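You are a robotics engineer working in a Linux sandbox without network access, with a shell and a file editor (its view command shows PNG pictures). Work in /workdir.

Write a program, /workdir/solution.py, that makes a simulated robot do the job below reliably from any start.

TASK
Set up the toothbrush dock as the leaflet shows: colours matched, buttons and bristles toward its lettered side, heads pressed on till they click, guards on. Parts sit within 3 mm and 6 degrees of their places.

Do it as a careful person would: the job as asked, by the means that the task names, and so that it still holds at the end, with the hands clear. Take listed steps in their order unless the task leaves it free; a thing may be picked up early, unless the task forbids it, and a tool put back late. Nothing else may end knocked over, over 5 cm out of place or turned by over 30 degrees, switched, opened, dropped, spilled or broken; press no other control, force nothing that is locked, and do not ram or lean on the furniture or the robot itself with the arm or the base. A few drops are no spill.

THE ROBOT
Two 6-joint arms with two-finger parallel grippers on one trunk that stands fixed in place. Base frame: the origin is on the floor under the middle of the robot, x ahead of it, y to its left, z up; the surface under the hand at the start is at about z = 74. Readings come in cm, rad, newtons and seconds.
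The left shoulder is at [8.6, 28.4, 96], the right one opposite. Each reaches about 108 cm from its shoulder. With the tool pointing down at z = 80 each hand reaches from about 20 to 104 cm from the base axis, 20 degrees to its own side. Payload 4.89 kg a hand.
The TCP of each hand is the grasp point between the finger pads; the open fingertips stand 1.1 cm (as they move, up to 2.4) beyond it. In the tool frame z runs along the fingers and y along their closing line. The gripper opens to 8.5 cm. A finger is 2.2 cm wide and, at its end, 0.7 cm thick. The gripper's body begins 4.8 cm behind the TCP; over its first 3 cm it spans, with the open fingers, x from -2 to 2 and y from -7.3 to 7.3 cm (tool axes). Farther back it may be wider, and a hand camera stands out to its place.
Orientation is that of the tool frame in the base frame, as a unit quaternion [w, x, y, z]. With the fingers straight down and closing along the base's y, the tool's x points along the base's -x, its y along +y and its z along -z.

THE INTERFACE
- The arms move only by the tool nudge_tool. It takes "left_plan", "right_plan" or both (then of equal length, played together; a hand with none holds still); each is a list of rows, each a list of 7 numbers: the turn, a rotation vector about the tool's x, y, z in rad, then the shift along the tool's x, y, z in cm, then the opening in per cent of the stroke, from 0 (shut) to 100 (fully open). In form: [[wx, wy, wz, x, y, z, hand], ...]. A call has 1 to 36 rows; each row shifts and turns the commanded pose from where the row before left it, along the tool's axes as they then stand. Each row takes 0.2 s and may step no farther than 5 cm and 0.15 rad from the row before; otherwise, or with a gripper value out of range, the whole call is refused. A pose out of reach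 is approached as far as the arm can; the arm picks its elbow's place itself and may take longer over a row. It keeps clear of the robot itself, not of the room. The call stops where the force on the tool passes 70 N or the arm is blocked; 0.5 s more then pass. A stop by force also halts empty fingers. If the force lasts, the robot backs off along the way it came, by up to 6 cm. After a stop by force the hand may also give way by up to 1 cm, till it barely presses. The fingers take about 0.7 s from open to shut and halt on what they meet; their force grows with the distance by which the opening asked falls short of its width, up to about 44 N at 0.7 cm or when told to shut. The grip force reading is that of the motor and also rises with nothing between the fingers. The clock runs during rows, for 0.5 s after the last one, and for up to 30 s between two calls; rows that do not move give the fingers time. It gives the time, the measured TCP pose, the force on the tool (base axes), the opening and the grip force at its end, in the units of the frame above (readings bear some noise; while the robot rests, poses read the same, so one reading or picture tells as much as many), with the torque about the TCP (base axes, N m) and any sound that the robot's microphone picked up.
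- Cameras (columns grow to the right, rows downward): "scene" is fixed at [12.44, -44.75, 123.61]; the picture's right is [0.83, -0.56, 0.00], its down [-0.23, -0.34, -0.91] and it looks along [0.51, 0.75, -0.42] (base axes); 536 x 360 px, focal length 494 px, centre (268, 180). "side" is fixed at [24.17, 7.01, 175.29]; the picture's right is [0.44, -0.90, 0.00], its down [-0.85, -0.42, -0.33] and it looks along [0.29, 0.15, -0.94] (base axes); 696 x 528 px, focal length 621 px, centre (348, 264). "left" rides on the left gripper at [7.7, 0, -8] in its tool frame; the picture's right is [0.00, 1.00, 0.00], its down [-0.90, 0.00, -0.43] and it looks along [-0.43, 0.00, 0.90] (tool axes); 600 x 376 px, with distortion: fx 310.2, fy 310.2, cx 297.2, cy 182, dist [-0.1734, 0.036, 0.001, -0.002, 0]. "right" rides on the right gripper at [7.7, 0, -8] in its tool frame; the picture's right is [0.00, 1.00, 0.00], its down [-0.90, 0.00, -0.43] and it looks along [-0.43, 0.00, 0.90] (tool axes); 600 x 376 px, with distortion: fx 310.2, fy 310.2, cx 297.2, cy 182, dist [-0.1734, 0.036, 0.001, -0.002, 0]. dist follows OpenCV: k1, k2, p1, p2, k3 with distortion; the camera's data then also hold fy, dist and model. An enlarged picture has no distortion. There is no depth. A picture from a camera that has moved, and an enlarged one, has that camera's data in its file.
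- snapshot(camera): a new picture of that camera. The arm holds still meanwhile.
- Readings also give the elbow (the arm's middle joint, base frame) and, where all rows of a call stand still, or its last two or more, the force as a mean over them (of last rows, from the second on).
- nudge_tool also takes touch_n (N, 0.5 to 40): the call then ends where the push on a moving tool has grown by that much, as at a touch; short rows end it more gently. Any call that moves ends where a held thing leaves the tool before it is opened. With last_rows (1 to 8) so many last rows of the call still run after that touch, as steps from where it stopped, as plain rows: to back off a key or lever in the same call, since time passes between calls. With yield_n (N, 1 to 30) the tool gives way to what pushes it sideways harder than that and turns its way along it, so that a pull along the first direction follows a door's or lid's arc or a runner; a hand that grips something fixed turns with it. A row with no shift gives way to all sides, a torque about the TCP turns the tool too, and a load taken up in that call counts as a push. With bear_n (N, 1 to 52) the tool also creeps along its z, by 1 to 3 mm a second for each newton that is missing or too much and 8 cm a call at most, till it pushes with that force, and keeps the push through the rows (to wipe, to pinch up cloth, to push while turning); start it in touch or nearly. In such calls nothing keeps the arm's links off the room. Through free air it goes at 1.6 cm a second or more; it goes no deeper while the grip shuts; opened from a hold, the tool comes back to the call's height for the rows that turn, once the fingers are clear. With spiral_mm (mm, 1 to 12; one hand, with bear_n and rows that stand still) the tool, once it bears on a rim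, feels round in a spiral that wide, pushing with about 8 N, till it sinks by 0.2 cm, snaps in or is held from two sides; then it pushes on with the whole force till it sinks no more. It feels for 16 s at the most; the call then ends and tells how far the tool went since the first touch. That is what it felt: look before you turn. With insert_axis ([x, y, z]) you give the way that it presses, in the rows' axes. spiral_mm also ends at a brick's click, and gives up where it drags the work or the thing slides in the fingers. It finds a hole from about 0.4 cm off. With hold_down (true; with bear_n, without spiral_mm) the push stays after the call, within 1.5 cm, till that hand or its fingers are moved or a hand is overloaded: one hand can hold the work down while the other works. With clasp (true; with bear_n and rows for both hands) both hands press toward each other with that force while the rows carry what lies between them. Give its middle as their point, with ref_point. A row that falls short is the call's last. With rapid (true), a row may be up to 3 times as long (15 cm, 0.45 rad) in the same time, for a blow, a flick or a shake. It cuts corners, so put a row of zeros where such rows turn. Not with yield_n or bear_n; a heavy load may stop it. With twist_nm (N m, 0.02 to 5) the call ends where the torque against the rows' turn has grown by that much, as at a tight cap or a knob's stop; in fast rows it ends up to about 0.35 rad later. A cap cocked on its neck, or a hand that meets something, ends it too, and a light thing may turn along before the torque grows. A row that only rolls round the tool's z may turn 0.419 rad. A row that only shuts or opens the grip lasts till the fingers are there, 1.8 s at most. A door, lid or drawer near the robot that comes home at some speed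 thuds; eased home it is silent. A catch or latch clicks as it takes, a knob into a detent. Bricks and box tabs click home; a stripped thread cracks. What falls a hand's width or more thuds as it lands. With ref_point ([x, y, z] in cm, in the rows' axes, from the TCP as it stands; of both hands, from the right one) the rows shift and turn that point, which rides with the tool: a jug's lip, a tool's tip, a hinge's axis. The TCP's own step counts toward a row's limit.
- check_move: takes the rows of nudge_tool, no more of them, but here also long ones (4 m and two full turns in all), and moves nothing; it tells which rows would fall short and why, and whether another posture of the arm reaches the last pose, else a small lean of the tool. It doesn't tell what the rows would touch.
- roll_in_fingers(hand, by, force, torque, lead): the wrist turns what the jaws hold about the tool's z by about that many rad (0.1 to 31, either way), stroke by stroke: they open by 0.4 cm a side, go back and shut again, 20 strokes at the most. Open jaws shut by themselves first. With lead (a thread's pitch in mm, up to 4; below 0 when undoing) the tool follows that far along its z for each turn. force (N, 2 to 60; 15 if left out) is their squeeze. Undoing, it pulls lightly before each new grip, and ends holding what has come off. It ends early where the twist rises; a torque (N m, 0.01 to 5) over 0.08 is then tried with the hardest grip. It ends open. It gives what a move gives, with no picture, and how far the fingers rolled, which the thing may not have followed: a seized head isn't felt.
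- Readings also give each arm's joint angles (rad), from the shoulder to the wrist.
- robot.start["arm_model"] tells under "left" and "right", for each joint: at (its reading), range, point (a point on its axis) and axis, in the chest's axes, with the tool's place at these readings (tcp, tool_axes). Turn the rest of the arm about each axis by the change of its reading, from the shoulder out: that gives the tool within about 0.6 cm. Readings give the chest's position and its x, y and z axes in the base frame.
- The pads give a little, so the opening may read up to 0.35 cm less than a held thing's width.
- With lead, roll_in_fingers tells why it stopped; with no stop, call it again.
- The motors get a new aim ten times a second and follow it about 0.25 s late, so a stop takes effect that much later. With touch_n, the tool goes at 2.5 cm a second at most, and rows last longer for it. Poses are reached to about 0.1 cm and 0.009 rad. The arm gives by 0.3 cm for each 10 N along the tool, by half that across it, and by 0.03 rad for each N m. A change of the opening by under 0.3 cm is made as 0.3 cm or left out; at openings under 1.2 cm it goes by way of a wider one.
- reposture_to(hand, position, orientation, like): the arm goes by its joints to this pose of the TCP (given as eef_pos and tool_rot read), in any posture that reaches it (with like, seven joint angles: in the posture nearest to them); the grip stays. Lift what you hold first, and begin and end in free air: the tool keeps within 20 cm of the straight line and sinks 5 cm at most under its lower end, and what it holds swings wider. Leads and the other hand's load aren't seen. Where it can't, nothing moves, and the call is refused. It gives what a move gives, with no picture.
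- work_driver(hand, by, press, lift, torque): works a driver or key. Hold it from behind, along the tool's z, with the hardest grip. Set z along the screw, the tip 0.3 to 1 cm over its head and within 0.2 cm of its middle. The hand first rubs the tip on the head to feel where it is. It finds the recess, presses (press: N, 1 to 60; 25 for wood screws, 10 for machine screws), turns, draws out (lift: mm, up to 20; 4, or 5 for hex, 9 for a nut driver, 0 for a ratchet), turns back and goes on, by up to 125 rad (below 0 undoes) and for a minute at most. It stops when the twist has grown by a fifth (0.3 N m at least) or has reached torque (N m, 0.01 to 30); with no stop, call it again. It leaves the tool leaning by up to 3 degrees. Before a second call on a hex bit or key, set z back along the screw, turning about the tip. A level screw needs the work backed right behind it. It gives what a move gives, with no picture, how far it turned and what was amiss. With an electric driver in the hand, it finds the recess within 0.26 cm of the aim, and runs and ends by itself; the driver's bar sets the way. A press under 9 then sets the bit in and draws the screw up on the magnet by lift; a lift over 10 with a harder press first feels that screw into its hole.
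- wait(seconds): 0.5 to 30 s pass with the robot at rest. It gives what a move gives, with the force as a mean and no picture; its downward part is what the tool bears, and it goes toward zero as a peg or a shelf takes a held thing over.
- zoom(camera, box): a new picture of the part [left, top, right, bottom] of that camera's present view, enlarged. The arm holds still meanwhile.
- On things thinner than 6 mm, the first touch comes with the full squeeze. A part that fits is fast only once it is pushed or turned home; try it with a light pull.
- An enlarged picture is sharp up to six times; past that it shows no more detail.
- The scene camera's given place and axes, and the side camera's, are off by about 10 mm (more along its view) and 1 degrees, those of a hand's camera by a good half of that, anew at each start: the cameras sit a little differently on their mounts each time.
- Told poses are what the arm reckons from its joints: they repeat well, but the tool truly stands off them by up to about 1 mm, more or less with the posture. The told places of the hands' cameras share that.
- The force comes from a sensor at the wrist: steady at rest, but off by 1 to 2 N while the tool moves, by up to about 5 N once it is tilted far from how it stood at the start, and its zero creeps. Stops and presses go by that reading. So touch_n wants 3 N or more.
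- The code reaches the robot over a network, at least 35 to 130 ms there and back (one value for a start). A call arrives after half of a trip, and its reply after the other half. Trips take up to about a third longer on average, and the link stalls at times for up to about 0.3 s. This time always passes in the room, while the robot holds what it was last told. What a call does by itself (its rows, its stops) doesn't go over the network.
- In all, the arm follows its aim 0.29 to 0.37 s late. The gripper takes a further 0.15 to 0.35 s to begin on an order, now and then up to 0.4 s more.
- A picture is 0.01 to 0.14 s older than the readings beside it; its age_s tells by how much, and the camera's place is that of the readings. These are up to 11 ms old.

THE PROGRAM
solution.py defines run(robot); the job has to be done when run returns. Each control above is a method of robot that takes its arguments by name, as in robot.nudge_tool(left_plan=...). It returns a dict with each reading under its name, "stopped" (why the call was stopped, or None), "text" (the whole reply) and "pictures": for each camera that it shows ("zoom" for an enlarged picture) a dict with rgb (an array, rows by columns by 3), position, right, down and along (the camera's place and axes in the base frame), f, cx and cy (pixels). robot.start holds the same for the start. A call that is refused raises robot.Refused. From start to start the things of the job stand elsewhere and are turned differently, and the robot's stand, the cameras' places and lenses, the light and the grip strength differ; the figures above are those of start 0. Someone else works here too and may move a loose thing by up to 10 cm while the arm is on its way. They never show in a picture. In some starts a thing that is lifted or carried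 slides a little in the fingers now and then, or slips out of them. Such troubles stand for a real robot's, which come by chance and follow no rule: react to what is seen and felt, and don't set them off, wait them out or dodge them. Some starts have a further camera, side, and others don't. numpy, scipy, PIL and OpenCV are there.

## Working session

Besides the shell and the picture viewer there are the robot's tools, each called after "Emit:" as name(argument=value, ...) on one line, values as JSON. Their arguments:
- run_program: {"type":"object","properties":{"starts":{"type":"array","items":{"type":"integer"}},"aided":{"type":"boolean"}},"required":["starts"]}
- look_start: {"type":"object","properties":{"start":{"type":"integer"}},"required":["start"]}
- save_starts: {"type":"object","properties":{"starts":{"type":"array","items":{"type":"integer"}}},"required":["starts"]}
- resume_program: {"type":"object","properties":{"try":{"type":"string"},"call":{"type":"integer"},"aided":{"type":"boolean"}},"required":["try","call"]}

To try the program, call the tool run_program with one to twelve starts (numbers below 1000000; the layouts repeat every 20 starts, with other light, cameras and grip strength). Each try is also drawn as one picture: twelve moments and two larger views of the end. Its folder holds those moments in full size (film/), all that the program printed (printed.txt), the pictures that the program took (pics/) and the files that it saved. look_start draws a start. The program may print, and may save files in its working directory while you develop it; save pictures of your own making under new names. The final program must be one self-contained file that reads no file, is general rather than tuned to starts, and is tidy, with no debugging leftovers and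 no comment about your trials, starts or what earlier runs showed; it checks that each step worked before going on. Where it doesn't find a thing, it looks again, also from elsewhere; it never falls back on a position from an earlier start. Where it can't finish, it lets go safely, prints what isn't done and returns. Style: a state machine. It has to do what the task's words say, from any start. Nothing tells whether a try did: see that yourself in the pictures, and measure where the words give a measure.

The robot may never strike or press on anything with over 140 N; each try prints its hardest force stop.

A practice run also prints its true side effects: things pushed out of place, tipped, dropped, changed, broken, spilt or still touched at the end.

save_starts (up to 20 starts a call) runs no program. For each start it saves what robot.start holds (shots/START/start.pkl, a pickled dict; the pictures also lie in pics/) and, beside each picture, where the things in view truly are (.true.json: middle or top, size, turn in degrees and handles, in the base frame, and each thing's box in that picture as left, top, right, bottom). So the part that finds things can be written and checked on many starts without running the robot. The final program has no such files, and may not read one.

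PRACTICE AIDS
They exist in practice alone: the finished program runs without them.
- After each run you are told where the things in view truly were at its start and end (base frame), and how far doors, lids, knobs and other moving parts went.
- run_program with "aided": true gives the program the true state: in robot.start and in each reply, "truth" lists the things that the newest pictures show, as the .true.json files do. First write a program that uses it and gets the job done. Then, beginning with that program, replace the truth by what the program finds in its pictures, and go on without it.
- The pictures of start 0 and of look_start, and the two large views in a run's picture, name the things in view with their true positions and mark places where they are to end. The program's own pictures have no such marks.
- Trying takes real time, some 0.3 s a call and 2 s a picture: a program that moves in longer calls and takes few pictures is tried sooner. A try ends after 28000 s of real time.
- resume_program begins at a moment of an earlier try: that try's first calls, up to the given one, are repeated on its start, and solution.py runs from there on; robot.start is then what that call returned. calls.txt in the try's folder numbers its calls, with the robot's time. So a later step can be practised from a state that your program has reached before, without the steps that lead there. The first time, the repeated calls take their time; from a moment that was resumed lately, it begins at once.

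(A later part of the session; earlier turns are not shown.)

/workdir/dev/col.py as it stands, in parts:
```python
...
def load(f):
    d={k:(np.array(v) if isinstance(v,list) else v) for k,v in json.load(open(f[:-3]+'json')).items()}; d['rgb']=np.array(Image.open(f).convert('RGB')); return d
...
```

```bash
cd /workdir; cat runs/010_start0/printed.txt | cut -c1-330 | grep -v "^right\|^chest"; ls runs/010_start0/pics | grep png | tr '\n' ' '
```

```text
 t 72.1 p [56.0, 22.19, 99.33] q [0.001, -0.683, 0.73, -0.003] F [0.2, 0.6, 0.4] T [-0.05, 0.02, -0.02] gap 1.2 43.8 stop stopped in row 6 (left hand): the force on the tool changed by as much as was asked; the commanded pose now lies on the row's line, as far along as the tool got
[('toothbrush dock', [53.1, 22.4, 75.8], -3.0, 0, [74.0, 77.6]), ('orange toothbrush handle', [56.0, 22.3, 83.3], -2.0, 0, [75.2, 91.5]), ('orange marker ring', [56.1, 22.3, 89.1], -112.0, 0, [88.7, 89.5]), ('brush head', [56.1, 22.4, 95.8], -4.0, 1, [92.0, 99.6])]
[('toothbrush dock', [53.1, 22.4, 75.8], -3.0, 0, [74.0, 77.6]), ('orange toothbrush handle', [56.0, 22.3, 83.3], -2.0, 0, [75.2, 91.5]), ('orange marker ring', [56.1, 22.3, 89.1], -112.0, 0, [88.7, 89.5]), ('brush head', [56.1, 22.2, 95.8], -4.0, 1, [92.0, 99.6])]
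 t 74.5 p [55.96, 21.98, 99.83] q [0.001, -0.683, 0.73, -0.003] F [-0.1, 0.3, -0.2] T [-0.04, 0.01, -0.02] gap 1.2 44.2 stop None
head t 77.1 p [55.94, 21.92, 98.64] q [0.001, -0.683, 0.73, -0.002] F [0.0, 0.3, -1.0] T [-0.04, 0.0, 0.0] gap 1.2 44.4 stop stopped in row 9 (left hand): the force on the tool changed by as much as was asked; the commanded pose now lies on the row's line, as far along as the tool got
[('toothbrush dock', [53.1, 22.4, 75.8], -3.0, 0, [74.0, 77.6]), ('orange toothbrush handle', [56.0, 22.3, 83.4], -2.0, 0, [75.2, 91.5]), ('orange marker ring', [56.1, 22.3, 89.1], -112.0, 0, [88.7, 89.5]), ('brush head', [56.0, 22.1, 94.6], -4.0, 1, [90.8, 98.4])]
press [55.95, 21.92, 98.64] [0.1, 0.3, 2.3] [-0.04, 0.03, -0.01] 1.2 None []
press [55.96, 21.91, 98.64] [-0.2, 0.6, 4.6] [-0.06, 0.01, 0.0] 1.2 None []
press [55.97, 21.89, 98.57] [-0.7, 0.3, 6.9] [0.01, 0.0, 0.0] 1.2 None []
press [55.99, 21.91, 98.33] [-0.5, 0.5, 5.2] [-0.04, 0.0, 0.0] 1.2 None []
press [55.98, 21.9, 98.14] [-0.5, 0.3, 5.5] [0.01, 0.01, 0.01] 1.2 None []
press [55.99, 21.89, 98.05] [-0.4, 0.7, 5.6] [-0.04, 0.02, 0.0] 1.2 None []
press [55.93, 21.94, 98.01] [-0.4, 0.4, 8.6] [-0.03, 0.01, -0.01] 1.2 None []
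press [55.97, 21.93, 97.97] [-0.8, 0.2, 11.1] [0.03, 0.01, 0.0] 1.2 None []
press [56.03, 21.89, 97.91] [-0.8, 0.6, 13.3] [0.02, 0.04, 0.0] 1.2 None []
press [56.0, 21.93, 97.87] [-1.1, 0.3, 15.6] [0.01, 0.01, 0.0] 1.2 None []
press [56.05, 21.91, 97.81] [-1.4, 0.6, 18.1] [0.01, -0.01, 0.0] 1.2 None []
press [56.03, 21.94, 97.78] [-1.3, 0.5, 20.5] [-0.01, 0.03, 0.0] 1.2 None []
press [56.0, 21.89, 97.4] [-0.7, 0.3, 15.7] [0.04, 0.06, -0.01] 1.2 None [('heard', 'snap')]
press [56.06, 21.89, 97.32] [-1.2, -0.1, 17.7] [0.11, 0.08, 0.0] 1.2 None []
press [56.04, 21.91, 97.32] [-1.2, 0.1, 21.4] [0.04, 0.1, 0.0] 1.2 None []
press [56.06, 21.9, 97.32] [-0.8, 0.2, 23.9] [0.04, 0.23, 0.0] 1.2 None []
ger_force: 0.0
left joints allow a turn about the tool's z of: [4.538, -1.396]
[('toothbrush dock', [53.1, 22.4, 75.8], -3.0, 0, [74.0, 77.6]), ('orange toothbrush handle', [56.1, 22.3, 83.3], -2.0, 0, [75.2, 91.5]), ('orange marker ring', [56.2, 22.3, 89.1], -112.0, 0, [88.7, 89.5]), ('brush head', [56.1, 22.1, 93.3], -4.0, 1, [89.5, 97.1])]
off [56.03, 21.93, 97.32] [-0.5, 0.0, 16.9] [0.0, 0.11, 0.0] 1.2 None []
off [56.05, 21.92, 97.32] [-0.4, 0.1, 10.4] [0.02, 0.06, 0.0] 1.2 None []
off [55.98, 21.95, 97.32] [0.1, 0.2, 3.6] [-0.04, -0.01, -0.01] 1.2 None []
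off [55.97, 21.92, 97.48] [-0.2, 0.7, -1.6] [-0.1, -0.03, -0.02] 1.2 None []
off [55.97, 21.92, 97.74] [0.1, 0.9, -1.5] [-0.13, 0.01, -0.03] 1.2 None []
off [55.97, 21.92, 98.08] [0.3, 0.3, -1.8] [-0.06, 0.04, -0.02] 1.2 None []
[('toothbrush dock', [53.1, 22.4, 75.8], -3.0, 0, [74.0, 77.6]), ('orange toothbrush handle', [56.1, 22.3, 83.3], -2.0, 0, [75.2, 91.5]), ('orange marker ring', [56.1, 22.2, 89.1], -112.0, 0, [88.7, 89.5]), ('brush head', [56.1, 22.1, 93.3], -4.0, 0, [89.5, 97.1])]
 t 117.1 p [60.12, 2.76, 78.5] q [0.0, -0.275, 0.961, -0.004] F [0.1, 0.9, 0.9] T [-0.03, 0.01, -0.01] gap 1.76 43.8 stop None
 t 122.7 p [55.95, 21.84, 101.03] q [0.002, -0.688, 0.725, 0.001] F [0.3, 0.3, -0.4] T [-0.03, 0.04, -0.02] gap 1.76 44.0 stop None
guard t 126.3 p [55.98, 21.84, 98.86] q [0.002, -0.688, 0.725, 0.001] F [-0.1, 0.4, 0.3] T [-0.06, -0.02, -0.02] gap 1.76 43.9 stop stopped in row 14 (left hand): the force on the tool changed by as much as was asked; the commanded pose now lies on the row's line, as far along as the tool got
press [55.98, 21.84, 98.86] [0.1, 0.6, 2.4] [-0.05, 0.0, -0.01] 1.76 None []
press [56.01, 21.84, 98.86] [-0.2, 0.5, 6.4] [0.0, -0.05, -0.01] 1.76 None []
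press [55.98, 21.88, 98.86] [-0.1, 0.3, 8.7] [-0.04, -0.05, -0.02] 1.76 None []
press [56.06, 21.87, 98.88] [-0.7, 0.3, 13.3] [0.0, 0.01, -0.01] 1.76 None []
press [56.03, 21.87, 98.87] [-0.2, 0.8, 15.2] [-0.07, -0.12, -0.02] 1.76 None []
[('toothbrush dock', [53.1, 22.4, 75.8], -3.0, 0, [74.0, 77.6]), ('orange toothbrush handle', [56.1, 22.3, 83.3], -3.0, 0, [75.2, 91.5]), ('orange marker ring', [56.2, 22.3, 89.1], -112.0, 0, [88.7, 89.5]), ('bristle guard', [56.1, 21.9, 96.1], -3.0, 0, [95.0, 97.3]), ('brush head', [56.1, 22.1, 93.3], -3.0, 0, [89.5, 97.1])]
059_side.png 061_side.png 062_zoom.png 065_zoom.png 066_side.png 087_zoom.png 088_side.png 098_zoom.png 099_side.png 109_zoom.png 112_zoom.png 119_zoom.png 122_zoom.png 123_side.png 124_zoom.png 
```

```bash
mkdir -p /workdir/src; cd /workdir
cat > src/a_geometry.py <<'EOF'
"""Sets up the toothbrush dock as its leaflet shows.

The left arm does the work and finds everything with its own hand camera. Lengths are in cm and
angles in degrees; a pose is a 4x4 matrix in the base frame. A part's own frame has its origin in
the middle of its underside, z up its axis and x toward its button or bristles.
"""
from collections import Counter, namedtuple
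from dataclasses import dataclass
from functools import cached_property, lru_cache
from itertools import product

import cv2
import numpy as np
from numpy.linalg import inv, norm
from scipy.spatial import ConvexHull
from scipy.spatial.transform import Rotation

# ------------------------------------------------------------------------------------ geometry

UP = np.array([0.0, 0.0, 1.0])


def frame(position=(0, 0, 0), rotation=np.eye(3)):
    pose = np.eye(4)
    pose[:3, :3], pose[:3, 3] = rotation, position
    return pose


def shift(x=0.0, y=0.0, z=0.0):
    return frame((x, y, z))


def twist(step):
    """The pose for a shift (first three numbers) and a rotation vector in rad (last three)."""
    return frame(step[:3], cv2.Rodrigues(np.array(step[3:], float))[0])


def untwist(pose):
    return np.r_[pose[:3, 3], Rotation.from_matrix(pose[:3, :3]).as_rotvec()]


def turn(axis, degrees):
    step = np.zeros(6)
    step[3 + "xyz".index(axis)] = np.radians(degrees)
    return twist(step)


def placed(pose, points):
    return np.asarray(points, float) @ pose[:3, :3].T + pose[:3, 3]


def heading(pose):
    return np.degrees(np.arctan2(pose[1, 0], pose[0, 0]))


def wrapped(degrees):
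    return (degrees + 180) % 360 - 180


def unit(vectors):
    return vectors / np.maximum(norm(vectors, axis=-1, keepdims=True), 1e-9)


def ramp(value, zero, one):
    return np.clip((value - zero) / (one - zero), 0, 1)


EOF
cat > src/b_shapes.py <<'EOF'
# -------------------------------------------------------------------------------------- shapes

COLOURS = ("blue", "green", "orange", "purple")  # left to right, seen from the lettered side
STEPS = ("handle", "ring", "head", "guard")      # the leaflet's order
TABLE = 74.0
DOCK_SIZE = np.array([9.0, 25.0, 3.6])
SOCKET_PITCH, SOCKET_DEPTH, SOCKET_MARK = 6.0, 2.4, 2.145
# Where each part belongs, from the floor of its socket.
SEATS = {"handle": shift(), "ring": shift(z=13.5), "head": shift(z=14.3),
         "guard": shift(x=0.38, z=19.8)}


class Piece:
    """A convex piece of a thing. A flat one is only a marking: it hides nothing."""

    def __init__(self, points, colour=None, flat=False):
        self.points, self.colour = np.asarray(points, float), colour
        self.planes = None if flat else np.unique(ConvexHull(points).equations.round(4), axis=0)


def lathe(*profile, count=32):
    """Points of a body of revolution from (radius, height) pairs."""
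    angles = np.linspace(0, 2 * np.pi, count, endpoint=False)
    return np.array([(r * np.cos(a), r * np.sin(a), z) for r, z in profile for a in angles])


def block(x, y, z, rounding=0.0):
    """Points of a box from its extents along the three axes."""
    if not rounding:
        return np.array(list(product(x, y, z)), float)
    core = block(*[(low + rounding, high - rounding) for low, high in (x, y, z)])
    ball = unit(np.array([d for d in product((-1.0, 0.0, 1.0), repeat=3) if any(d)]))
    points = (core[:, None] + rounding * ball).reshape(-1, 3)
    return points[ConvexHull(points).vertices]


def forward(points, y, z):
    """Lays a body of revolution along x, with its axis at y and z."""
    return placed(shift(0, y, z) @ turn("y", 90), points)


@lru_cache(None)
def shape(kind, colour=None):
    if kind == "dock":
        marks = [Piece(lathe((SOCKET_MARK, 0), count=48) + (0, (n - 1.5) * SOCKET_PITCH, 0), c, True)
                 for n, c in enumerate(COLOURS)]
        return marks
    if kind == "handle":
        return [Piece(lathe((1.2, 0), (1.35, 7), (1.35, 10.5), (1.05, 13.5)), colour),
                Piece(lathe((0.5, 13.5), (0.5, 14.2), (0.42, 14.3)), "white"),
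                Piece(lathe((0.2, 14.25), (0.2, 16.15), (0.14, 16.3), count=16)),
                Piece(forward(lathe((0.55, 1.22), (0.55, 1.4)), 0, 8.0), "white")]
    if kind == "ring":
        return [Piece(lathe((1.0, 0), (1.0, 0.8)), colour), Piece(lathe((0.64, 0.8)), flat=True)]
    if kind == "head":
        tuft = lathe((0.14, 0.2), (0.14, 1.15), count=12)
        tufts = [Piece(np.vstack([forward(tuft, y, z) for z in (5.75, 7.4)]), c)
                 for y, c in ((-0.35, "white"), (0, "blue"), (0.35, "white"))]
        return [Piece(lathe((0.75, 0), (0.75, 2.5), (0.35, 3.7)), "white"),
                Piece(lathe((0.33, 3.0), (0.3, 5.8), count=16), "white"),
                Piece(block((-0.25, 0.25), (-0.6, 0.6), (5.5, 7.6), 0.2), "white")] + tufts
    return [Piece(block((-1.05, 1.05), (-0.9, 0.9), (0, 2.3), 0.2), "yellow"),
            Piece(block((-0.83, 0.83), (-0.68, 0.68), (0, 0)), flat=True)]


def column(radius, low, high, x=0.0):
    """Balls (x, y, z, radius) that fill an upright cylinder."""
    heights = np.linspace(low, high, int((high - low) / max(radius, 0.5)) + 2)
    return [(x, 0, z, radius) for z in heights]


BALLS = {"handle": np.array(column(1.4, 1.0, 12.6) + column(0.55, 13.8, 15.9)),
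         "ring": np.array([(0, 0, 0.4, 1.05)]),
         "head": np.array(column(0.8, 0.6, 5.0) + column(0.9, 6.0, 7.1, 0.4)),
         "guard": np.array([(0, 0, 1.15, 1.45)]),
         "holder": np.array([(0, 0, 0.5, 2.1)]),
         "dock": np.array([(x, y, -1.5, 2.0) for x in (-3, 0, 3) for y in range(-11, 12, 2)])}


def balls_of(kind, pose):
    return np.c_[placed(pose, BALLS[kind][:, :3]), BALLS[kind][:, 3]]


@dataclass(eq=False)
class Part:
    kind: str
    colour: str
    pose: np.ndarray

    @property
    def shape(self):
        return shape(self.kind, self.colour)

    @property
    def points(self):
        return placed(self.pose, np.vstack([piece.points for piece in self.shape]))

    @property
    def middle(self):
        return (self.points.min(0) + self.points.max(0)) / 2

    @property
    def floor(self):
        return self.points[:, 2].min()

    @property
    def upright(self):
        return self.pose[2, 2] > 0.97

    def at(self, pose):
        return Part(self.kind, self.colour, pose)

    def __str__(self):
        return f"{self.colour} {self.kind}" if self.colour else self.kind


EOF
cat > src/d_arm.py <<'EOF'
# ----------------------------------------------------------------------------------------- arm

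SHOULDER = np.array([6.0, 42.0, 96.0])
UPPER_ARM, FOREARM, WRIST_ASIDE, WRIST_BACK, HAND = 42.5, 39.2, 13.4, 10.0, 24.2
STROKE = 8.5
DOWN = np.diag([1.0, -1.0, -1.0, 1.0])  # fingers down, camera toward +x


class Trouble(Exception):
    """A step did not work out."""


def fingertip(gap):
    """How far the fingertips stand beyond the TCP."""
    return np.interp(gap, (0, 1.2, 2.6, 4.2, 6.4, 8.5), (2.37, 2.41, 2.37, 2.21, 1.78, 1.08))


def hand_boxes(gap):
    """Boxes (x, y and z extents in the tool frame) round the half of the hand at positive y."""
    side, tip = gap / 2, fingertip(gap)
    return np.array([[(-1.1, 1.1), (side, side + 0.75), (tip - 3.8, tip)],
                     [(-1.1, 1.1), (side, side + 1.4), (tip - 3.8, tip - 0.6)],
                     [(-1.5, 1.5), (side, side + 2.3), (tip - 4.5, tip - 3.0)],
                     [(-2.0, 2.0), (side, side + 3.3), (tip - 6.2, tip - 4.1)],
                     [(-2.0, 2.0), (0, side / 2 + 5.3), (-6.5, tip - 6.2)],
                     [(-2.0, 2.0), (0, 7.3), (-9.8, -5.6)],
                     [(-4.0, 4.0), (0, 4.4), (-HAND, -6.3)],
                     [(3.0, 10.5), (0, 2.8), (-12.0, -6.0)]])


def wrist_axes(tcp, along):
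    """The wrist's centre, the normal of the arm's plane and the axis of the wrist's middle joint."""
    wrist = tcp - HAND * along
    x, y = (wrist - SHOULDER)[:, :2].T
    swing = np.arctan2(y, x) + np.arcsin(np.minimum(WRIST_ASIDE / np.hypot(x, y), 1))
    left = np.c_[-np.sin(swing), np.cos(swing), 0 * swing]
    return wrist, left, unit(np.cross(along, left))


def posture(poses):
    """For tool poses: whether the arm reaches them, the wrist's roll and points along the links."""
    across, along, tcp = poses[:, :3, 0], poses[:, :3, 2], poses[:, :3, 3]
    wrist, left, out = wrist_axes(tcp, along)
    roll = np.arctan2((across * np.cross(out, along)).sum(1), -(across * out).sum(1))
    knuckle = wrist - WRIST_BACK * out
    forearm_end = knuckle + WRIST_ASIDE * left
    span, toward = norm(forearm_end - SHOULDER, axis=1), unit(forearm_end - SHOULDER)
    ahead = np.minimum((span ** 2 + UPPER_ARM ** 2 - FOREARM ** 2) / (2 * span), UPPER_ARM)[:, None]
    elbow = SHOULDER + ahead * toward + np.sqrt(UPPER_ARM ** 2 - ahead ** 2) * np.cross(toward, left)
    links = [a + s * (b - a) for a, b, count in ((forearm_end, elbow, 8), (knuckle, forearm_end, 3),
                                                 (wrist, knuckle, 3))
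             for s in np.arange(count) / count]
    reached = ((span < UPPER_ARM + FOREARM - 1.0) & (span > 22) & (abs(roll) < 2.9)
               & (abs((along * left).sum(1)) < 0.8)
               & ((forearm_end - SHOULDER) * np.cross(left, UP) > 0)[:, 0])
    return reached, roll, np.stack(links, 1)


def between(start, end, step=2.0, step_turn=0.1):
    """Poses along the straight way to the end; the wrist rolls the way that its range allows."""
    roll = posture(np.array([start, end]))[1]
    lean = np.arccos(np.clip(start[:3, 2] @ end[:3, 2], -1, 1))
    way = norm(end[:3, 3] - start[:3, 3])
    count = int(max(way / step, (abs(roll[1] - roll[0]) + 1.5 * lean + way / 40) / step_turn)) + 1
    share = np.arange(1, count + 1)[:, None] / count
    tcp = start[:3, 3] + share * (end[:3, 3] - start[:3, 3])
    along = unit(start[:3, 2] + share * (end[:3, 2] - start[:3, 2]))
    out, roll = wrist_axes(tcp, along)[2], roll[0] + share * (roll[1] - roll[0])
    across = np.sin(roll) * np.cross(out, along) - np.cos(roll) * out
    poses = np.tile(np.eye(4), (count, 1, 1))
    poses[:, :3] = np.stack([across, np.cross(along, across), along, tcp], 2)
    return poses


def clearance(poses, gap, balls, floor, load=None):
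    """How far hand, arm and load (balls in the tool frame) stay from the balls, for each pose.

    It is far below zero where a pose is out of reach or the hand meets the floor.
    """
    poses = np.asarray(poses).reshape(-1, 4, 4)
    reached, _, links = posture(poses)
    boxes = hand_boxes(gap)
    corners = np.array([block(x, (-y[1], y[1]), z) for x, y, z in boxes])
    lowest = np.einsum("nj,bcj->nbc", poses[:, 2, :3], corners).min(2) + poses[:, 2, 3:]
    spare = np.r_[0.08, 0.08, np.full(len(boxes) - 2, 1.2)]
    reached &= (lowest - spare > floor).all(1) & (links[..., 2].min(1) > floor + 8)
    room = np.full(len(poses), -9.0)
    for n in np.flatnonzero(reached):
        local = (balls[:, :3] - poses[n, :3, 3]) @ poses[n, :3, :3]
        folded = np.c_[local[:, 0], abs(local[:, 1]), local[:, 2]][:, None]
        outside = np.maximum(np.maximum(boxes[..., 0] - folded, folded - boxes[..., 1]), 0)
        gaps = [norm(outside, axis=2), norm(balls[:, None, :3] - links[n], axis=2) - 5.2]
        if load is not None:
            gaps.append(norm(local[:, None] - load[:, :3], axis=2) - load[:, 3])
        room[n] = (np.hstack(gaps).min(1) - balls[:, 3]).min()
    return room


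def raised(pose, height):
    """The pose lifted to a height, and drawn toward the shoulder if it is then out of reach."""
    pose = shift(z=max(height - pose[2, 3], 0)) @ pose
    inward = frame(np.r_[unit((SHOULDER - pose[:3, 3])[:2]), 0])
    for _ in range(15):
        if posture(pose[None])[0][0]:
            break
        pose = inward @ pose
    return pose


def tool_pose(reply, side="left"):
    w, x, y, z = reply[side + "_tool_rot"]
    return frame(reply[side + "_eef_pos"], Rotation.from_quat([x, y, z, w]).as_matrix())


class Arm:
    """Moves the left arm, and keeps track of the pose that it was last told to take."""

    def __init__(self, robot):
        self.robot, self.reply = robot, robot.start
        self.aim, self.opening = self.pose, 100.0

    @property
    def pose(self):
        return tool_pose(self.reply)

    @property
    def gap(self):
        return self.reply["left_finger_gap"]

    @property
    def push(self):
        """The upward force on the tool."""
        return self.reply["left_force"][2]

    def park_other(self):
        """Draws the right hand back from the table."""
        start = tool_pose(self.reply, "right")
        way = start[:3, :3].T @ (np.array([24.0, -21.0, 118.0]) - start[:3, 3])
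        count = int(norm(way) / 3) + 1
        self.reply = self.robot.nudge_tool(right_plan=[[0, 0, 0, *(way / count).tolist(), 100]] * count)

    def play(self, poses, **options):
        """Runs through the poses. Gives the reason if the robot stopped on the way."""
        rows = []
        for pose in poses:
            step = untwist(inv(self.aim) @ pose).tolist()
            rows.append(step[3:] + step[:3] + [self.opening])
            self.aim = pose
        for first in range(0, len(rows), 36):
            self.reply = self.robot.nudge_tool(left_plan=rows[first:first + 36], **options)
            if self.reply["stopped"]:
                self.aim = self.pose
                return self.reply["stopped"]
        return None

    def move(self, *goals, step=3.0):
        """Goes straight from goal to goal, with a short rest at each."""
        poses = [self.aim]
        for goal in goals:
            poses += [*between(poses[-1], goal, step, 0.12), goal]
        stopped = self.play(poses[1:])
        if stopped:
            raise Trouble(stopped)
        if norm(self.pose[:3, 3] - self.aim[:3, 3]) > 2:
            self.aim = self.pose
            raise Trouble("the arm fell short")

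    def settle(self, lever=0.0, within=0.07):
        """Makes up for what the joints fell short, as seen at a point this far along the tool."""
        goal = self.aim
        for _ in range(4):
            miss = untwist(inv(self.pose) @ goal)
            if norm(miss[:3] + np.cross(miss[3:], lever * UP)) < within and norm(miss[3:]) < 0.012:
                break
            self.aim = self.pose
            self.move(goal)

    def lower(self, depth, step=0.2, touch=4.0):
        """Goes straight down till it touches. Gives whether it did."""
        stopped = self.play(between(self.aim, shift(z=-depth) @ self.aim, step), touch_n=touch)
        if stopped and "left the tool" in stopped:
            raise Trouble(stopped)
        return bool(stopped)

    def grip(self, gap):
        self.opening = float(np.clip(100 * gap / STROKE, 0, 100))
        self.play([self.aim])
        self.play([self.aim] * 2)


EOF
cat > build.sh <<'EOF'
#!/bin/bash
# build.sh [extra dev files] -> solution.py
cd /workdir; cat src/[a-z]_*.py "$@" > solution.py; cp solution.py dev/sol.py; python3 -m py_compile solution.py
EOF
chmod +x build.sh; python3 - <<'EOF'
import pickle,json
s=pickle.load(open('/workdir/shots/3/start.pkl','rb'))
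print({k:(v if k!='rgb' else v.shape) for k,v in s['pictures']['left'].items()})
import numpy as np
for n in range(20):
    s=pickle.load(open(f'/workdir/shots/{n}/start.pkl','rb')); p=s['pictures']['left']
    from scipy.spatial.transform import Rotation as R
    w,x,y,z=s['left_tool_rot']; Rm=R.from_quat([x,y,z,w]).as_matrix()
    print(n,p['rgb'].shape,round(p['f'],1),p['cx'],p['cy'],np.round(Rm.T@(np.array(p['position'])-s['left_eef_pos']),2),np.round(Rm.T@p['along'],3),s['left_eef_pos'],s['left_tool_rot'],s['right_eef_pos'])
EOF
```

```text
{'position': array([ 46.41,  26.23, 115.23]), 'right': array([-9.e-04,  1.e+00,  8.e-04]), 'down': array([9.028e-01, 5.000e-04, 4.301e-01]), 'along': array([ 0.4301,  0.0012, -0.9028]), 'f': 310.2, 'cx': 297.2, 'cy': 182.0, 'fy': 310.2, 'dist': array([-0.1734,  0.036 ,  0.001 , -0.002 ,  0.    ]), 'model': 'radial', 'age_s': 0.043, 'rgb': (376, 600, 3)}
0 (376, 600, 3) 310.2 297.2 182.0 [ 7.77 -0.02 -8.03] [-0.431  0.001  0.902] [59.66, 38.48, 109.34] [-0.001, 0.001, 1.0, 0.0] [37.18, -11.09, 108.63]
1 (376, 600, 3) 310.2 297.2 182.0 [ 7.68 -0.1  -7.99] [-0.431 -0.002  0.902] [53.49, 16.8, 106.92] [0.0, 0.0, 1.0, 0.0] [40.15, -25.25, 108.47]
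2 (376, 600, 3) 310.2 297.2 182.0 [ 7.63  0.01 -8.04] [-0.431  0.     0.902] [52.96, 26.67, 109.95] [0.0, 0.0, 1.0, 0.0] [43.26, -19.62, 99.22]
3 (376, 600, 3) 310.2 297.2 182.0 [ 7.75 -0.07 -8.01] [-0.432  0.     0.902] [54.14, 26.32, 107.2] [-0.001, -0.001, 1.0, 0.0] [43.58, -18.84, 101.26]
4 (376, 600, 3) 310.2 297.2 182.0 [ 7.63  0.04 -8.03] [-0.43   0.     0.903] [53.35, 17.18, 106.4] [0.0, 0.0, 1.0, 0.0] [51.4, -22.28, 101.3]
5 (376, 600, 3) 310.2 297.2 182.0 [ 7.7   0.05 -8.04] [-0.43   0.002  0.903] [53.21, 17.52, 106.65] [0.0, 0.0, 1.0, 0.0] [47.22, -36.56, 102.58]
6 (376, 600, 3) 310.2 297.2 182.0 [ 7.59  0.03 -8.04] [-0.429 -0.     0.903] [66.28, 25.72, 107.11] [0.001, -0.001, 1.0, 0.0] [39.6, -26.13, 110.12]
7 (376, 600, 3) 310.2 297.2 182.0 [ 7.71 -0.05 -8.02] [-0.431 -0.     0.902] [53.98, 15.23, 103.61] [0.0, 0.0, 1.0, 0.0] [51.33, -22.56, 107.23]
8 (376, 600, 3) 310.2 297.2 182.0 [ 7.6   0.01 -8.03] [-0.431  0.     0.902] [54.26, 14.11, 107.53] [0.0, 0.0, 1.0, 0.0] [48.3, -28.36, 106.84]
9 (376, 600, 3) 310.2 297.2 182.0 [ 7.64  0.08 -8.03] [-0.43   0.002  0.903] [56.45, 29.01, 103.38] [0.001, 0.0, 1.0, 0.0] [51.11, -22.94, 110.04]
10 (376, 600, 3) 310.2 297.2 182.0 [ 7.65 -0.02 -8.04] [-0.428  0.002  0.904] [64.65, 23.96, 102.83] [0.0, 0.0, 1.0, 0.0] [42.6, -20.83, 107.01]
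11 (376, 600, 3) 310.2 297.2 182.0 [ 7.68 -0.09 -8.03] [-0.43  -0.     0.903] [55.15, 10.02, 105.28] [0.0, 0.0, 1.0, 0.0] [45.53, -32.57, 102.47]
12 (376, 600, 3) 310.2 297.2 182.0 [ 7.69  0.05 -8.01] [-0.431 -0.     0.902] [52.11, 20.68, 100.47] [0.0, 0.0, 1.0, 0.0] [40.75, -24.29, 100.85]
13 (376, 600, 3) 310.2 297.2 182.0 [ 7.66 -0.04 -8.02] [-0.43   0.     0.903] [56.38, 27.05, 100.98] [0.0, 0.0, 1.0, 0.0] [36.26, -13.91, 99.58]
14 (376, 600, 3) 310.2 297.2 182.0 [ 7.62  0.01 -8.01] [-0.43  -0.001  0.903] [62.6, 20.77, 100.49] [0.0, 0.0, 1.0, 0.001] [40.36, -24.94, 102.47]
15 (376, 600, 3) 310.2 297.2 182.0 [ 7.63  0.1  -7.97] [-0.43  -0.001  0.903] [53.18, 17.69, 107.09] [0.0, 0.0, 1.0, 0.0] [50.2, -24.92, 107.08]
16 (376, 600, 3) 310.2 297.2 182.0 [ 7.62 -0.01 -8.02] [-0.432  0.001  0.902] [67.81, 20.97, 99.36] [-0.001, 0.002, 1.0, 0.0] [43.65, -18.59, 101.69]
17 (376, 600, 3) 310.2 297.2 182.0 [ 7.77 -0.01 -8.04] [-0.43  -0.     0.903] [62.7, 20.48, 103.63] [0.0, 0.0, 1.0, 0.0] [43.26, -19.32, 106.69]
18 (376, 600, 3) 310.2 297.2 182.0 [ 7.79 -0.01 -8.01] [-0.431  0.     0.902] [64.45, 5.24, 99.77] [-0.001, -0.001, 1.0, 0.0] [46.68, -30.94, 109.94]
19 (376, 600, 3) 310.2 297.2 182.0 [ 7.77  0.06 -8.01] [-0.43  -0.002  0.903] [49.19, 26.83, 109.38] [0.0, 0.0, 1.0, 0.0] [36.25, -13.63, 107.11]
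```

```bash
cd /workdir; cat > src/e_vision.py <<'EOF'
# -------------------------------------------------------------------------------------- vision

# Hue from, to, and the saturation at which a colour begins to count and counts fully.
TINTS = {"blue": (190, 240, 0.35, 0.55), "green": (90, 170, 0.15, 0.35), "orange": (5, 32, 0.45, 0.65),
         "purple": (258, 320, 0.15, 0.35), "yellow": (48, 70, 0.3, 0.5)}

Outline = namedtuple("Outline", "points normals colours")
Match = namedtuple("Match", "part edges colour")


def sample(image, pixels):
    pixels = pixels.astype(np.float32)
    return cv2.remap(image, pixels[..., 0], pixels[..., 1], cv2.INTER_LINEAR,
                     borderMode=cv2.BORDER_REPLICATE)


def camera_pose(picture):
    axes = np.column_stack([picture[key] for key in ("right", "down", "along")])
    return frame(picture["position"], Rotation.from_matrix(axes).as_matrix())


class Eye:
    """The left hand's camera, with what is known of its mount and its colour cast."""

    def __init__(self, robot, arm):
        self.robot, self.arm = robot, arm
        self.lens = robot.start["pictures"]["left"]
        self.mount = inv(arm.pose) @ camera_pose(self.lens)
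        self.error, self.gains, self.pictures = np.eye(4), np.full(3, 1 / 255, np.float32), 1

    def picture(self, points=None):
        """A view enlarged round the points, or of all that the camera sees."""
        size = np.array(self.lens["rgb"].shape[1::-1])
        low, high = np.zeros(2), size
        if points is not None:
            local = placed(inv(self.arm.pose @ self.mount @ self.error), points)
            flat = np.clip(local[:, :2] / np.maximum(local[:, 2:], 1), -1.2, 1.2)
            square, (k1, k2) = (flat ** 2).sum(1, keepdims=True), self.lens["dist"][:2]
            pixels = flat * (1 + k1 * square + k2 * square ** 2) * self.lens["f"]
            pixels += (self.lens["cx"], self.lens["cy"])
            half = size / 2 * np.clip((np.ptp(pixels, axis=0) / size).max(), 1 / 6, 1)
            middle = np.clip((pixels.min(0) + pixels.max(0)) / 2, half, size - half)
            low, high = middle - half, middle + half
        box = [int(round(value)) for value in (*low, *high)]
        view = View(self.robot.zoom(camera="left", box=box)["pictures"]["zoom"], self.arm.gap, self)
        self.pictures += 1
        self.mount = self.mount @ twist(untwist(inv(self.arm.pose @ self.mount) @ view.told) / self.pictures)
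        return view

    def balance(self, views):
        """Takes the brightest pale things in the views as white."""
        pixels = np.vstack([cv2.medianBlur(view.raw, 5)[::3, ::3].reshape(-1, 3) for view in views])
        pixels = pixels[pixels.max(1) < 250]
        pale = pixels.min(1)
        self.gains = (1 / np.median(pixels[pale >= np.percentile(pale, 98)], 0)).astype(np.float32)

    def calibrate(self, dock, views):
        """Finds how the camera sits on its mount from views of the dock. Gives the dock and the misfit."""
        marks = np.array([piece.points.mean(0) for piece in dock.shape])
        for reach in (1.8, 0.3):
            seen = [view.project(placed(locate([dock], [view], reach, (0,), LEVEL).part.pose, marks))
                    for view in views]
            error, pose = self.error, dock.pose

            def misfit(step):
                self.error = error @ twist(step[:6])
                dock.pose = pose @ twist([*step[6:9], 0, 0, step[9]])
                return np.ravel([(view.project(placed(dock.pose, marks)) - pixels) / view.scale(pose[:3, 3])
                                 for view, pixels in zip(views, seen)])

            left = misfit(least_squares(misfit, np.zeros(10), loss="soft_l1", f_scale=0.02).x)
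        return np.sqrt((left ** 2).mean())


class View:
    """An undistorted picture with the place that it was taken from."""

    def __init__(self, picture, gap, eye):
        self.raw, self.f, self.centre = picture["rgb"], picture["f"], np.array([picture["cx"], picture["cy"]])
        self.told, self.gap, self.eye, self.layers = camera_pose(picture), gap, eye, {}

    @property
    def camera(self):
        return self.told @ self.eye.error

    @property
    def tool(self):
        return self.told @ inv(self.eye.mount)

    @cached_property
    def rgb(self):
        return cv2.GaussianBlur(self.raw * self.eye.gains, (0, 0), 0.7 + self.f / 2500)

    @cached_property
    def hsv(self):
        return cv2.split(cv2.cvtColor(self.rgb, cv2.COLOR_RGB2HSV))

    def project(self, points):
        camera = self.camera
        local = (points - camera[:3, 3]) @ camera[:3, :3]
        return local[..., :2] / np.maximum(local[..., 2:], 0.5) * self.f + self.centre

    def slopes(self, points):
        """Pixels that the points move for each cm along x, y and z."""
        return (self.project(points[:, None] + 0.01 * np.eye(3)) - self.project(points)[:, None]) / 0.01

    def scale(self, point):
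        """Pixels to the cm at a point."""
        return self.f / max(placed(inv(self.camera), point)[2], 1)

    def contains(self, pixels):
        return ((pixels > 3) & (pixels < np.array(self.raw.shape[1::-1]) - 4)).all(-1)

    def tint(self, colour):
        """How well each pixel fits a colour, from 0 to 1."""
        if colour not in self.layers:
            hue, saturation, value = self.hsv
            if colour == "white":
                layer = ramp(saturation, 0.35, 0.15) * ramp(value, 0.15, 0.3)
            else:
                low, high, weak, strong = TINTS[colour]
                layer = (ramp(hue, low - 4, low) * ramp(hue, high + 4, high) * ramp(saturation, weak, strong)
                         * ramp(value, 0.05, 0.12))
            self.layers[colour] = layer.astype(np.float32)
        return self.layers[colour]

    def grain(self, blur):
        """The direction of the edges at a blur, as cosine and sine of twice their angle."""
        blur = round(max(blur, 0.8), 1)
        if blur not in self.layers:
            soft = cv2.GaussianBlur(self.rgb, (0, 0), blur * 0.7)
            dy, dx = np.gradient(soft * blur, axis=(0, 1))
            terms = np.dstack([(dx * dx - dy * dy).sum(2), (2 * dx * dy).sum(2), (dx * dx + dy * dy).sum(2)])
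            terms = cv2.GaussianBlur(terms, (0, 0), blur * 0.7)
            self.layers[blur] = terms[..., :2] / (terms[..., 2:] + 0.025 ** 2)
        return self.layers[blur]

    def fingers(self):
        """The fingers as (pose, piece) pairs."""
        return [(self.tool @ turn("z", side), piece) for side in (0, 180) for piece in finger(round(self.gap, 1))]


@lru_cache(None)
def finger(gap):
    return [Piece(block(*box)) for box in hand_boxes(gap)[:4]]


def hidden(points, eye, pose, piece, margin):
    """Which of the points the piece, grown by the margin, hides from the eye."""
    normals = piece.planes[:, :3] @ pose[:3, :3].T
    height = (points - pose[:3, 3]) @ normals.T + piece.planes[:, 3] - margin
    climb = (eye - points) @ normals.T
    crossing = -height / np.where(abs(climb) < 1e-9, 1e-9, climb)
    enters = np.where(climb <= -1e-9, crossing, 0).max(1)
    return np.maximum(enters, 0) < np.where(climb > -1e-9, crossing, 1).min(1)


def outline(part, view, spacing, others=(), above=-np.inf):
    """Points along the edges of a part that show in the view, with their outward normals there."""
    points, normals, colours = [], [], []
    for piece in part.shape:
        corners = placed(part.pose, piece.points)
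        pixels = view.project(corners)
        first = cv2.convexHull(pixels.astype(np.float32), returnPoints=False)[:, 0]
        second = np.roll(first, -1)
        sides = pixels[second] - pixels[first]
        ends = np.r_[0, np.cumsum(norm(sides, axis=1))]
        count = int(np.clip(ends[-1] / view.scale(corners.mean(0)) / spacing, 8, 12 / spacing))
        at = np.interp((np.arange(count) + 0.5) / count * ends[-1], ends, np.arange(len(ends)))
        side, share = at.astype(int), (at % 1)[:, None]
        points.append(corners[first[side]] * (1 - share) + corners[second[side]] * share)
        normals.append(unit(sides[side][:, ::-1] * (1, -1)))
        colours += [piece.colour or ""] * count
    points, normals, eye = np.vstack(points), np.vstack(normals), view.camera[:3, 3]
    shown = view.contains(view.project(points)) & (points[:, 2] > above)
    solids = [(part.pose, piece, -0.015) for piece in part.shape]
    solids += [(pose, piece, 0.06) for pose, piece in view.fingers()]
    solids += [(other.pose, piece, 0.06) for other in others for piece in other.shape]
    for pose, piece, margin in solids:
        if piece.planes is not None and shown.any():
            shown[shown] = ~hidden(points[shown], eye, pose, piece, margin)
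    return Outline(points[shown], normals[shown], np.array(colours)[shown])


def agreement(part, view, line, blur, shifts=np.zeros((1, 3))):
    """How well edges and colours of the view bear out an outline, for each of the shifts."""
    if len(line.points) < 8:
        return np.zeros((2, len(shifts)))
    scale = view.scale(part.pose[:3, 3])
    pixels = view.project(line.points)[:, None] + shifts @ view.slopes(line.points)
    x, y = line.normals.T
    edges = (sample(view.grain(blur * scale), pixels) * np.c_[x * x - y * y, 2 * x * y][:, None]).sum(2)
    inside = pixels - line.normals[:, None] * max(0.1 * scale, 2)
    colours = [sample(view.tint(colour), inside[line.colours == colour]).mean(0)
               for colour in set(line.colours.tolist()) - {""}]
    return np.array([edges.mean(0), np.mean(colours, 0) if colours else 0 * edges[0]])


def edge_offsets(view, line, reach):
    """Pixels from each point of an outline to the edge near it, and how clear that edge is."""
    steps = np.arange(-np.ceil(reach) - 1, np.ceil(reach) + 1.1, 0.5)
    profile = sample(view.rgb, view.project(line.points)[:, None] + steps[:, None] * line.normals[:, None])
    strength = norm(profile[:, 2:] - profile[:, :-2], axis=2)
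    steps, middle = steps[2:-2], strength[:, 1:-1]
    peaks = (middle >= strength[:, :-2]) & (middle > strength[:, 2:])
    best = (middle * peaks * np.exp(-(steps / reach) ** 2)).argmax(1)
    rows = np.arange(len(best))
    before, top, after = (strength[rows, best + n] for n in range(3))
    nudge = 0.25 * (after - before) / np.maximum(2 * top - before - after, 1e-6)
    return steps[best] + np.clip(nudge, -0.25, 0.25), peaks[rows, best] * ramp(top, 0.008, 0.03)


def refine(part, views, play, basis=None, **sight):
    """Draws a part onto the edges in the views.

    The play tells how far it may be expected to shift (cm) and turn (rad) along the axes of the
    basis, which by default stands level in the middle of the part.
    """
    basis = frame(part.middle) if basis is None else basis
    start, total = part.pose, np.zeros(6)
    for reach in (0.2, 0.15, 0.1, 0.07, 0.05, 0.04):
        rows, offsets, weights = [np.zeros((0, 6))], [], []
        for view in views:
            line, scale = outline(part, view, 0.1, **sight), view.scale(part.pose[:3, 3])
            if len(line.points):
                offset, weight = edge_offsets(view, line, max(reach * scale, 2))
                slope = (view.slopes(line.points) * line.normals[:, None]).sum(2) / scale
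                moment = np.cross(line.points - basis[:3, 3], slope)
                rows.append(np.c_[slope @ basis[:3, :3], moment @ basis[:3, :3]])
                offsets += list(offset / scale)
                weights += list(weight)
        rows, offsets, step = np.vstack(rows), np.array(offsets), np.zeros(6)
        for _ in range(4):
            weight = np.array(weights) / (1 + ((offsets - rows @ step) / (reach / 3)) ** 2) ** 2
            weighed = rows.T * weight * 30 / max(len(rows), 30) / 0.015 ** 2
            stiffness = 1 / np.square(play)
            step = np.linalg.solve(weighed @ rows + np.diag(stiffness), weighed @ offsets - stiffness * total)
        total += step
        part = part.at(basis @ twist(total) @ inv(basis) @ start)
    scores = [agreement(part, view, outline(part, view, 0.1, **sight), 0.03)[:, 0] for view in views]
    return Match(part, *(np.mean(scores, 0) + np.min(scores, 0)) / 2)


def locate(guesses, views, reach, heights, play, **sight):
    """The best match for any of the guesses, moved by up to the reach and to any of the heights."""
    step = max(reach / 10, 0.08)
    across = np.arange(-round(reach / step), round(reach / step) + 1) * step
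    shifts = np.array(list(product(across, across, heights)))
    found = []
    for guess in guesses:
        score = sum(agreement(guess, view, outline(guess, view, 0.25, **sight), 0.7 * step, shifts).sum(0)
                    for view in views)
        found.append((score.max(), guess.at(frame(shifts[score.argmax()]) @ guess.pose)))
    found.sort(key=lambda entry: -entry[0])
    return max((refine(part, views, play, **sight) for _, part in found[:4]),
               key=lambda match: match.edges + match.colour)


LEVEL = np.array([1, 1, 1, 1e-4, 1e-4, 0.3])


EOF
sed -i 's/^from scipy.spatial import ConvexHull/from scipy.optimize import least_squares\nfrom scipy.spatial import ConvexHull/' src/a_geometry.py
cat > src/g_plan.py <<'EOF'
# ------------------------------------------------------------------------------------ planning


def route(start, goal, gap, balls, floor, lowest, load=None):
    """Poses to go through from start to goal: up to the lowest clear height, across and down."""
    ends = clearance([start, goal], gap, balls, floor, load)
    best, best_room = None, -np.inf
    near = norm(start[:3, 3] - goal[:3, 3]) < 16
    for height in [0] * bool(near) + list(np.arange(lowest, 113, 3.0)):
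        stops = [start, raised(start, height), raised(goal, height), goal] if height else [start, goal]
        poses = np.vstack([between(a, b) for a, b in zip(stops, stops[1:])])
        away = norm(poses[:, None, :3, 3] - np.array([start[:3, 3], goal[:3, 3]]), axis=2)
        asked = np.minimum((ends - 0.2 + 0.1 * away).min(1), 2.5)
        room = (clearance(poses, gap, balls, floor, load) - asked).min()
        if room > best_room:
            best, best_room = stops[1:], room
        if room >= 0:
            break
    return best, best_room


def viewpoints(target, distance, bearings, slants, mount, gap, balls, floor):
    """Tool poses that show the target clear of the balls, as (cost, bearing, pose), best first."""
    options = []
    for bearing, slant, farther in product(bearings, slants, (0, 4, 9)):
        lean = slant - np.clip(slant, 18, 38)
        eye = placed(frame(target) @ turn("z", bearing) @ turn("y", slant), (0, 0, distance + farther))
        pose = turn("z", bearing) @ turn("y", lean) @ DOWN
        pose[:3, 3] = eye - placed(pose, mount[:3, 3])
        sight, offsets = unit(eye - target), balls[:, :3] - target
        along = offsets @ sight
        blocked = (along > 2) & (norm(offsets - along[:, None] * sight, axis=1) < balls[:, 3] + 1.2)
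        options.append((farther / 6 + abs(slant - slants[0]) / 15 + 3 * blocked.any(), bearing, pose))
    poses = np.array([pose for _, _, pose in options])
    room, roll = clearance(poses, gap, balls, floor), posture(poses)[1]
    return sorted(((cost + abs(r) / 3 + 2 * ramp(free, 3, 1), bearing, pose)
                   for (cost, bearing, pose), free, r in zip(options, room, roll) if free > 1),
                  key=lambda option: option[0])


EOF
cat > dev/collect.py <<'EOF'
import pickle
def truth_parts(truth):
    out=[]
    for t in truth:
        n=t['name']; kind='dock' if 'dock' in n else 'handle' if 'handle' in n else 'ring' if 'ring' in n else 'head' if 'head' in n else 'guard'
        col=n.split()[0] if kind in('handle','ring') else None
        P=shift(*t['centre'][:2],t['foot_top_z'][kind=='dock'])@turn('z',t['yaw']-90)
        if kind=='head': P=P@shift(-.2)
        out.append(Part(kind,col,P)); out[-1].tilt=t['tilt']; out[-1].centre=t['centre']
    return out
def run(robot):
    arm=Arm(robot); eye=Eye(robot,arm); arm.park_other()
    T={}
    for t in robot.start['truth']: T[tuple(t['centre'])]=t
    rec=[]
    def pic(tag,pts=None):
        v=eye.picture(pts); rec.append((tag,dict(rgb=v.raw,f=v.f,cx=v.centre[0],cy=v.centre[1],position=v.told[:3,3],right=v.told[:3,0],down=v.told[:3,1],along=v.told[:3,2]),arm.gap,arm.pose,arm.aim)); return v
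    arm.move(raised(arm.aim,108))
    views=[]
    for x,y in ((50,-5),(50,15),(50,35),(50,55),(64,55),(64,35),(64,15),(64,-5)):
        arm.move(shift(x,y,108)@turn('z',180)@DOWN,step=4); views.append(pic('survey'))
    eye.balance(views)
    for t in robot.snapshot(camera='scene')['truth']: T[tuple(t['centre'])]=t
    parts=truth_parts(T.values()); dock=[p for p in parts if p.kind=='dock'][0]
    heads=sorted([p for p in parts if p.kind=='head'],key=lambda p:-p.pose[1,3])
    extra=[heads[-1].at(frame(heads[-1].pose[:3,3]-heads[-2].pose[:3,3])@heads[-1].pose)]
    balls=np.vstack([balls_of(p.kind,p.pose) for p in parts+extra])
    def go(goal):
        stops,room=route(arm.aim,goal,8.5,balls,74.6,96)
        if room<0: print('room',room)
        arm.move(*stops,step=4)
    cal=[]
    for b,s in ((180,30),(90,55),(90,5),(-90,5),(-90,55),(180,55),(30,30)):
        o=viewpoints(dock.pose[:3,3],27,(b,b-20,b+20),(s,),eye.mount,8.5,balls,74.6)
        if not o: print('no cal',b,s); continue
        go(o[0][2]); cal.append(pic('cal',placed(dock.pose,block((-5,5),(-14,14),(0,0)))))
    print('cal',eye.calibrate(dock,cal),untwist(eye.error).round(4),dock.pose[:3,3],heading(dock.pose))
    for k,p in enumerate(parts):
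        if p.kind=='dock': continue
        big=p.kind=='handle'
        o=viewpoints(p.middle,27 if big else 21,range(0,360,30),(45,38,55) if big else (35,25,45,55),eye.mount,8.5,balls,74.6)
        if not o: print('no view',p,p.middle); continue
        second=[q for q in o if 55<abs(wrapped(q[1]-o[0][1]))<125] or o[1:]
        for q in (o[0],second[0]):
            go(q[2]); pic(k,block(*np.c_[p.points.min(0)-1.2,p.points.max(0)+1.2]))
    pickle.dump((rec,list(T.values())),open('rec.pkl','wb'))
EOF
./build.sh dev/collect.py
```

```text
(no output)
```

Emit:
run_program(starts=[0], aided=true)

```text
start 0: the program ran to its end; ended at 224 s after 95 calls; force stops 0; side effects: none; picture: runs/011_start0/film.png
truly, at the start (base frame, cm): toothbrush dock middle [53.1, 22.4, 75.8], turned -3.0 degrees; blue toothbrush handle middle [59.2, 48.6, 82.7], turned -96.0 degrees; blue marker ring middle [46.8, 53.5, 75.0], turned -128.0 degrees; bristle guard middle [60.2, -3.5, 75.7], turned -143.0 degrees; green toothbrush handle middle [60.3, 59.7, 82.7], turned -96.0 degrees; green marker ring middle [56.0, 53.3, 75.0], turned -102.0 degrees; bristle guard middle [51.9, 2.4, 75.7], turned 1.0 degrees; orange toothbrush handle middle [58.6, 43.0, 82.7], turned -96.0 degrees; orange marker ring middle [58.4, 71.8, 74.4], turned -109.0 degrees; bristle guard middle [55.1, -5.6, 75.7], turned -169.0 degrees; purple toothbrush handle middle [59.8, 54.1, 82.7], turned -96.0 degrees; purple marker ring middle [51.5, 52.8, 75.0], turned 138.0 degrees; bristle guard middle [60.1, 2.9, 75.7], turned -58.0 degrees; brush head middle [64.5, 3.7, 78.4], turned -89.0 degrees; brush head middle [64.7, -1.7, 78.4], turned -89.0 degrees; brush head middle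 [64.8, -7.1, 78.4], turned -89.0 degrees
truly, at the end (base frame, cm): toothbrush dock middle [53.1, 22.4, 75.8], turned -3.0 degrees; blue toothbrush handle middle [59.2, 48.6, 82.7], turned -96.0 degrees; blue marker ring middle [46.8, 53.5, 75.0], turned -128.0 degrees; bristle guard middle [60.2, -3.5, 75.7], turned -143.0 degrees; green toothbrush handle middle [60.3, 59.7, 82.7], turned -96.0 degrees; green marker ring middle [56.0, 53.3, 75.0], turned -102.0 degrees; bristle guard middle [51.9, 2.4, 75.7], turned 1.0 degrees; orange toothbrush handle middle [58.6, 43.0, 82.7], turned -96.0 degrees; orange marker ring middle [58.4, 71.8, 74.4], turned -109.0 degrees; bristle guard middle [55.1, -5.6, 75.7], turned -169.0 degrees; purple toothbrush handle middle [59.8, 54.1, 82.7], turned -96.0 degrees; purple marker ring middle [51.5, 52.8, 75.0], turned 138.0 degrees; bristle guard middle [60.1, 2.9, 75.7], turned -58.0 degrees; brush head middle [64.5, 3.7, 78.4], turned -89.0 degrees; brush head middle [64.7, -1.7, 78.4], turned -89.0 degrees; brush head middle [64.8, -7.1, 78.4], turned -89.0 degrees
cal 0.011513956318823786 [ 5.564e-01  3.244e-01  1.271e-01 -2.000e-04  3.100e-03 -4.600e-03] [52.93807892 22.37797146 77.57192205] -92.84782902611649
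```

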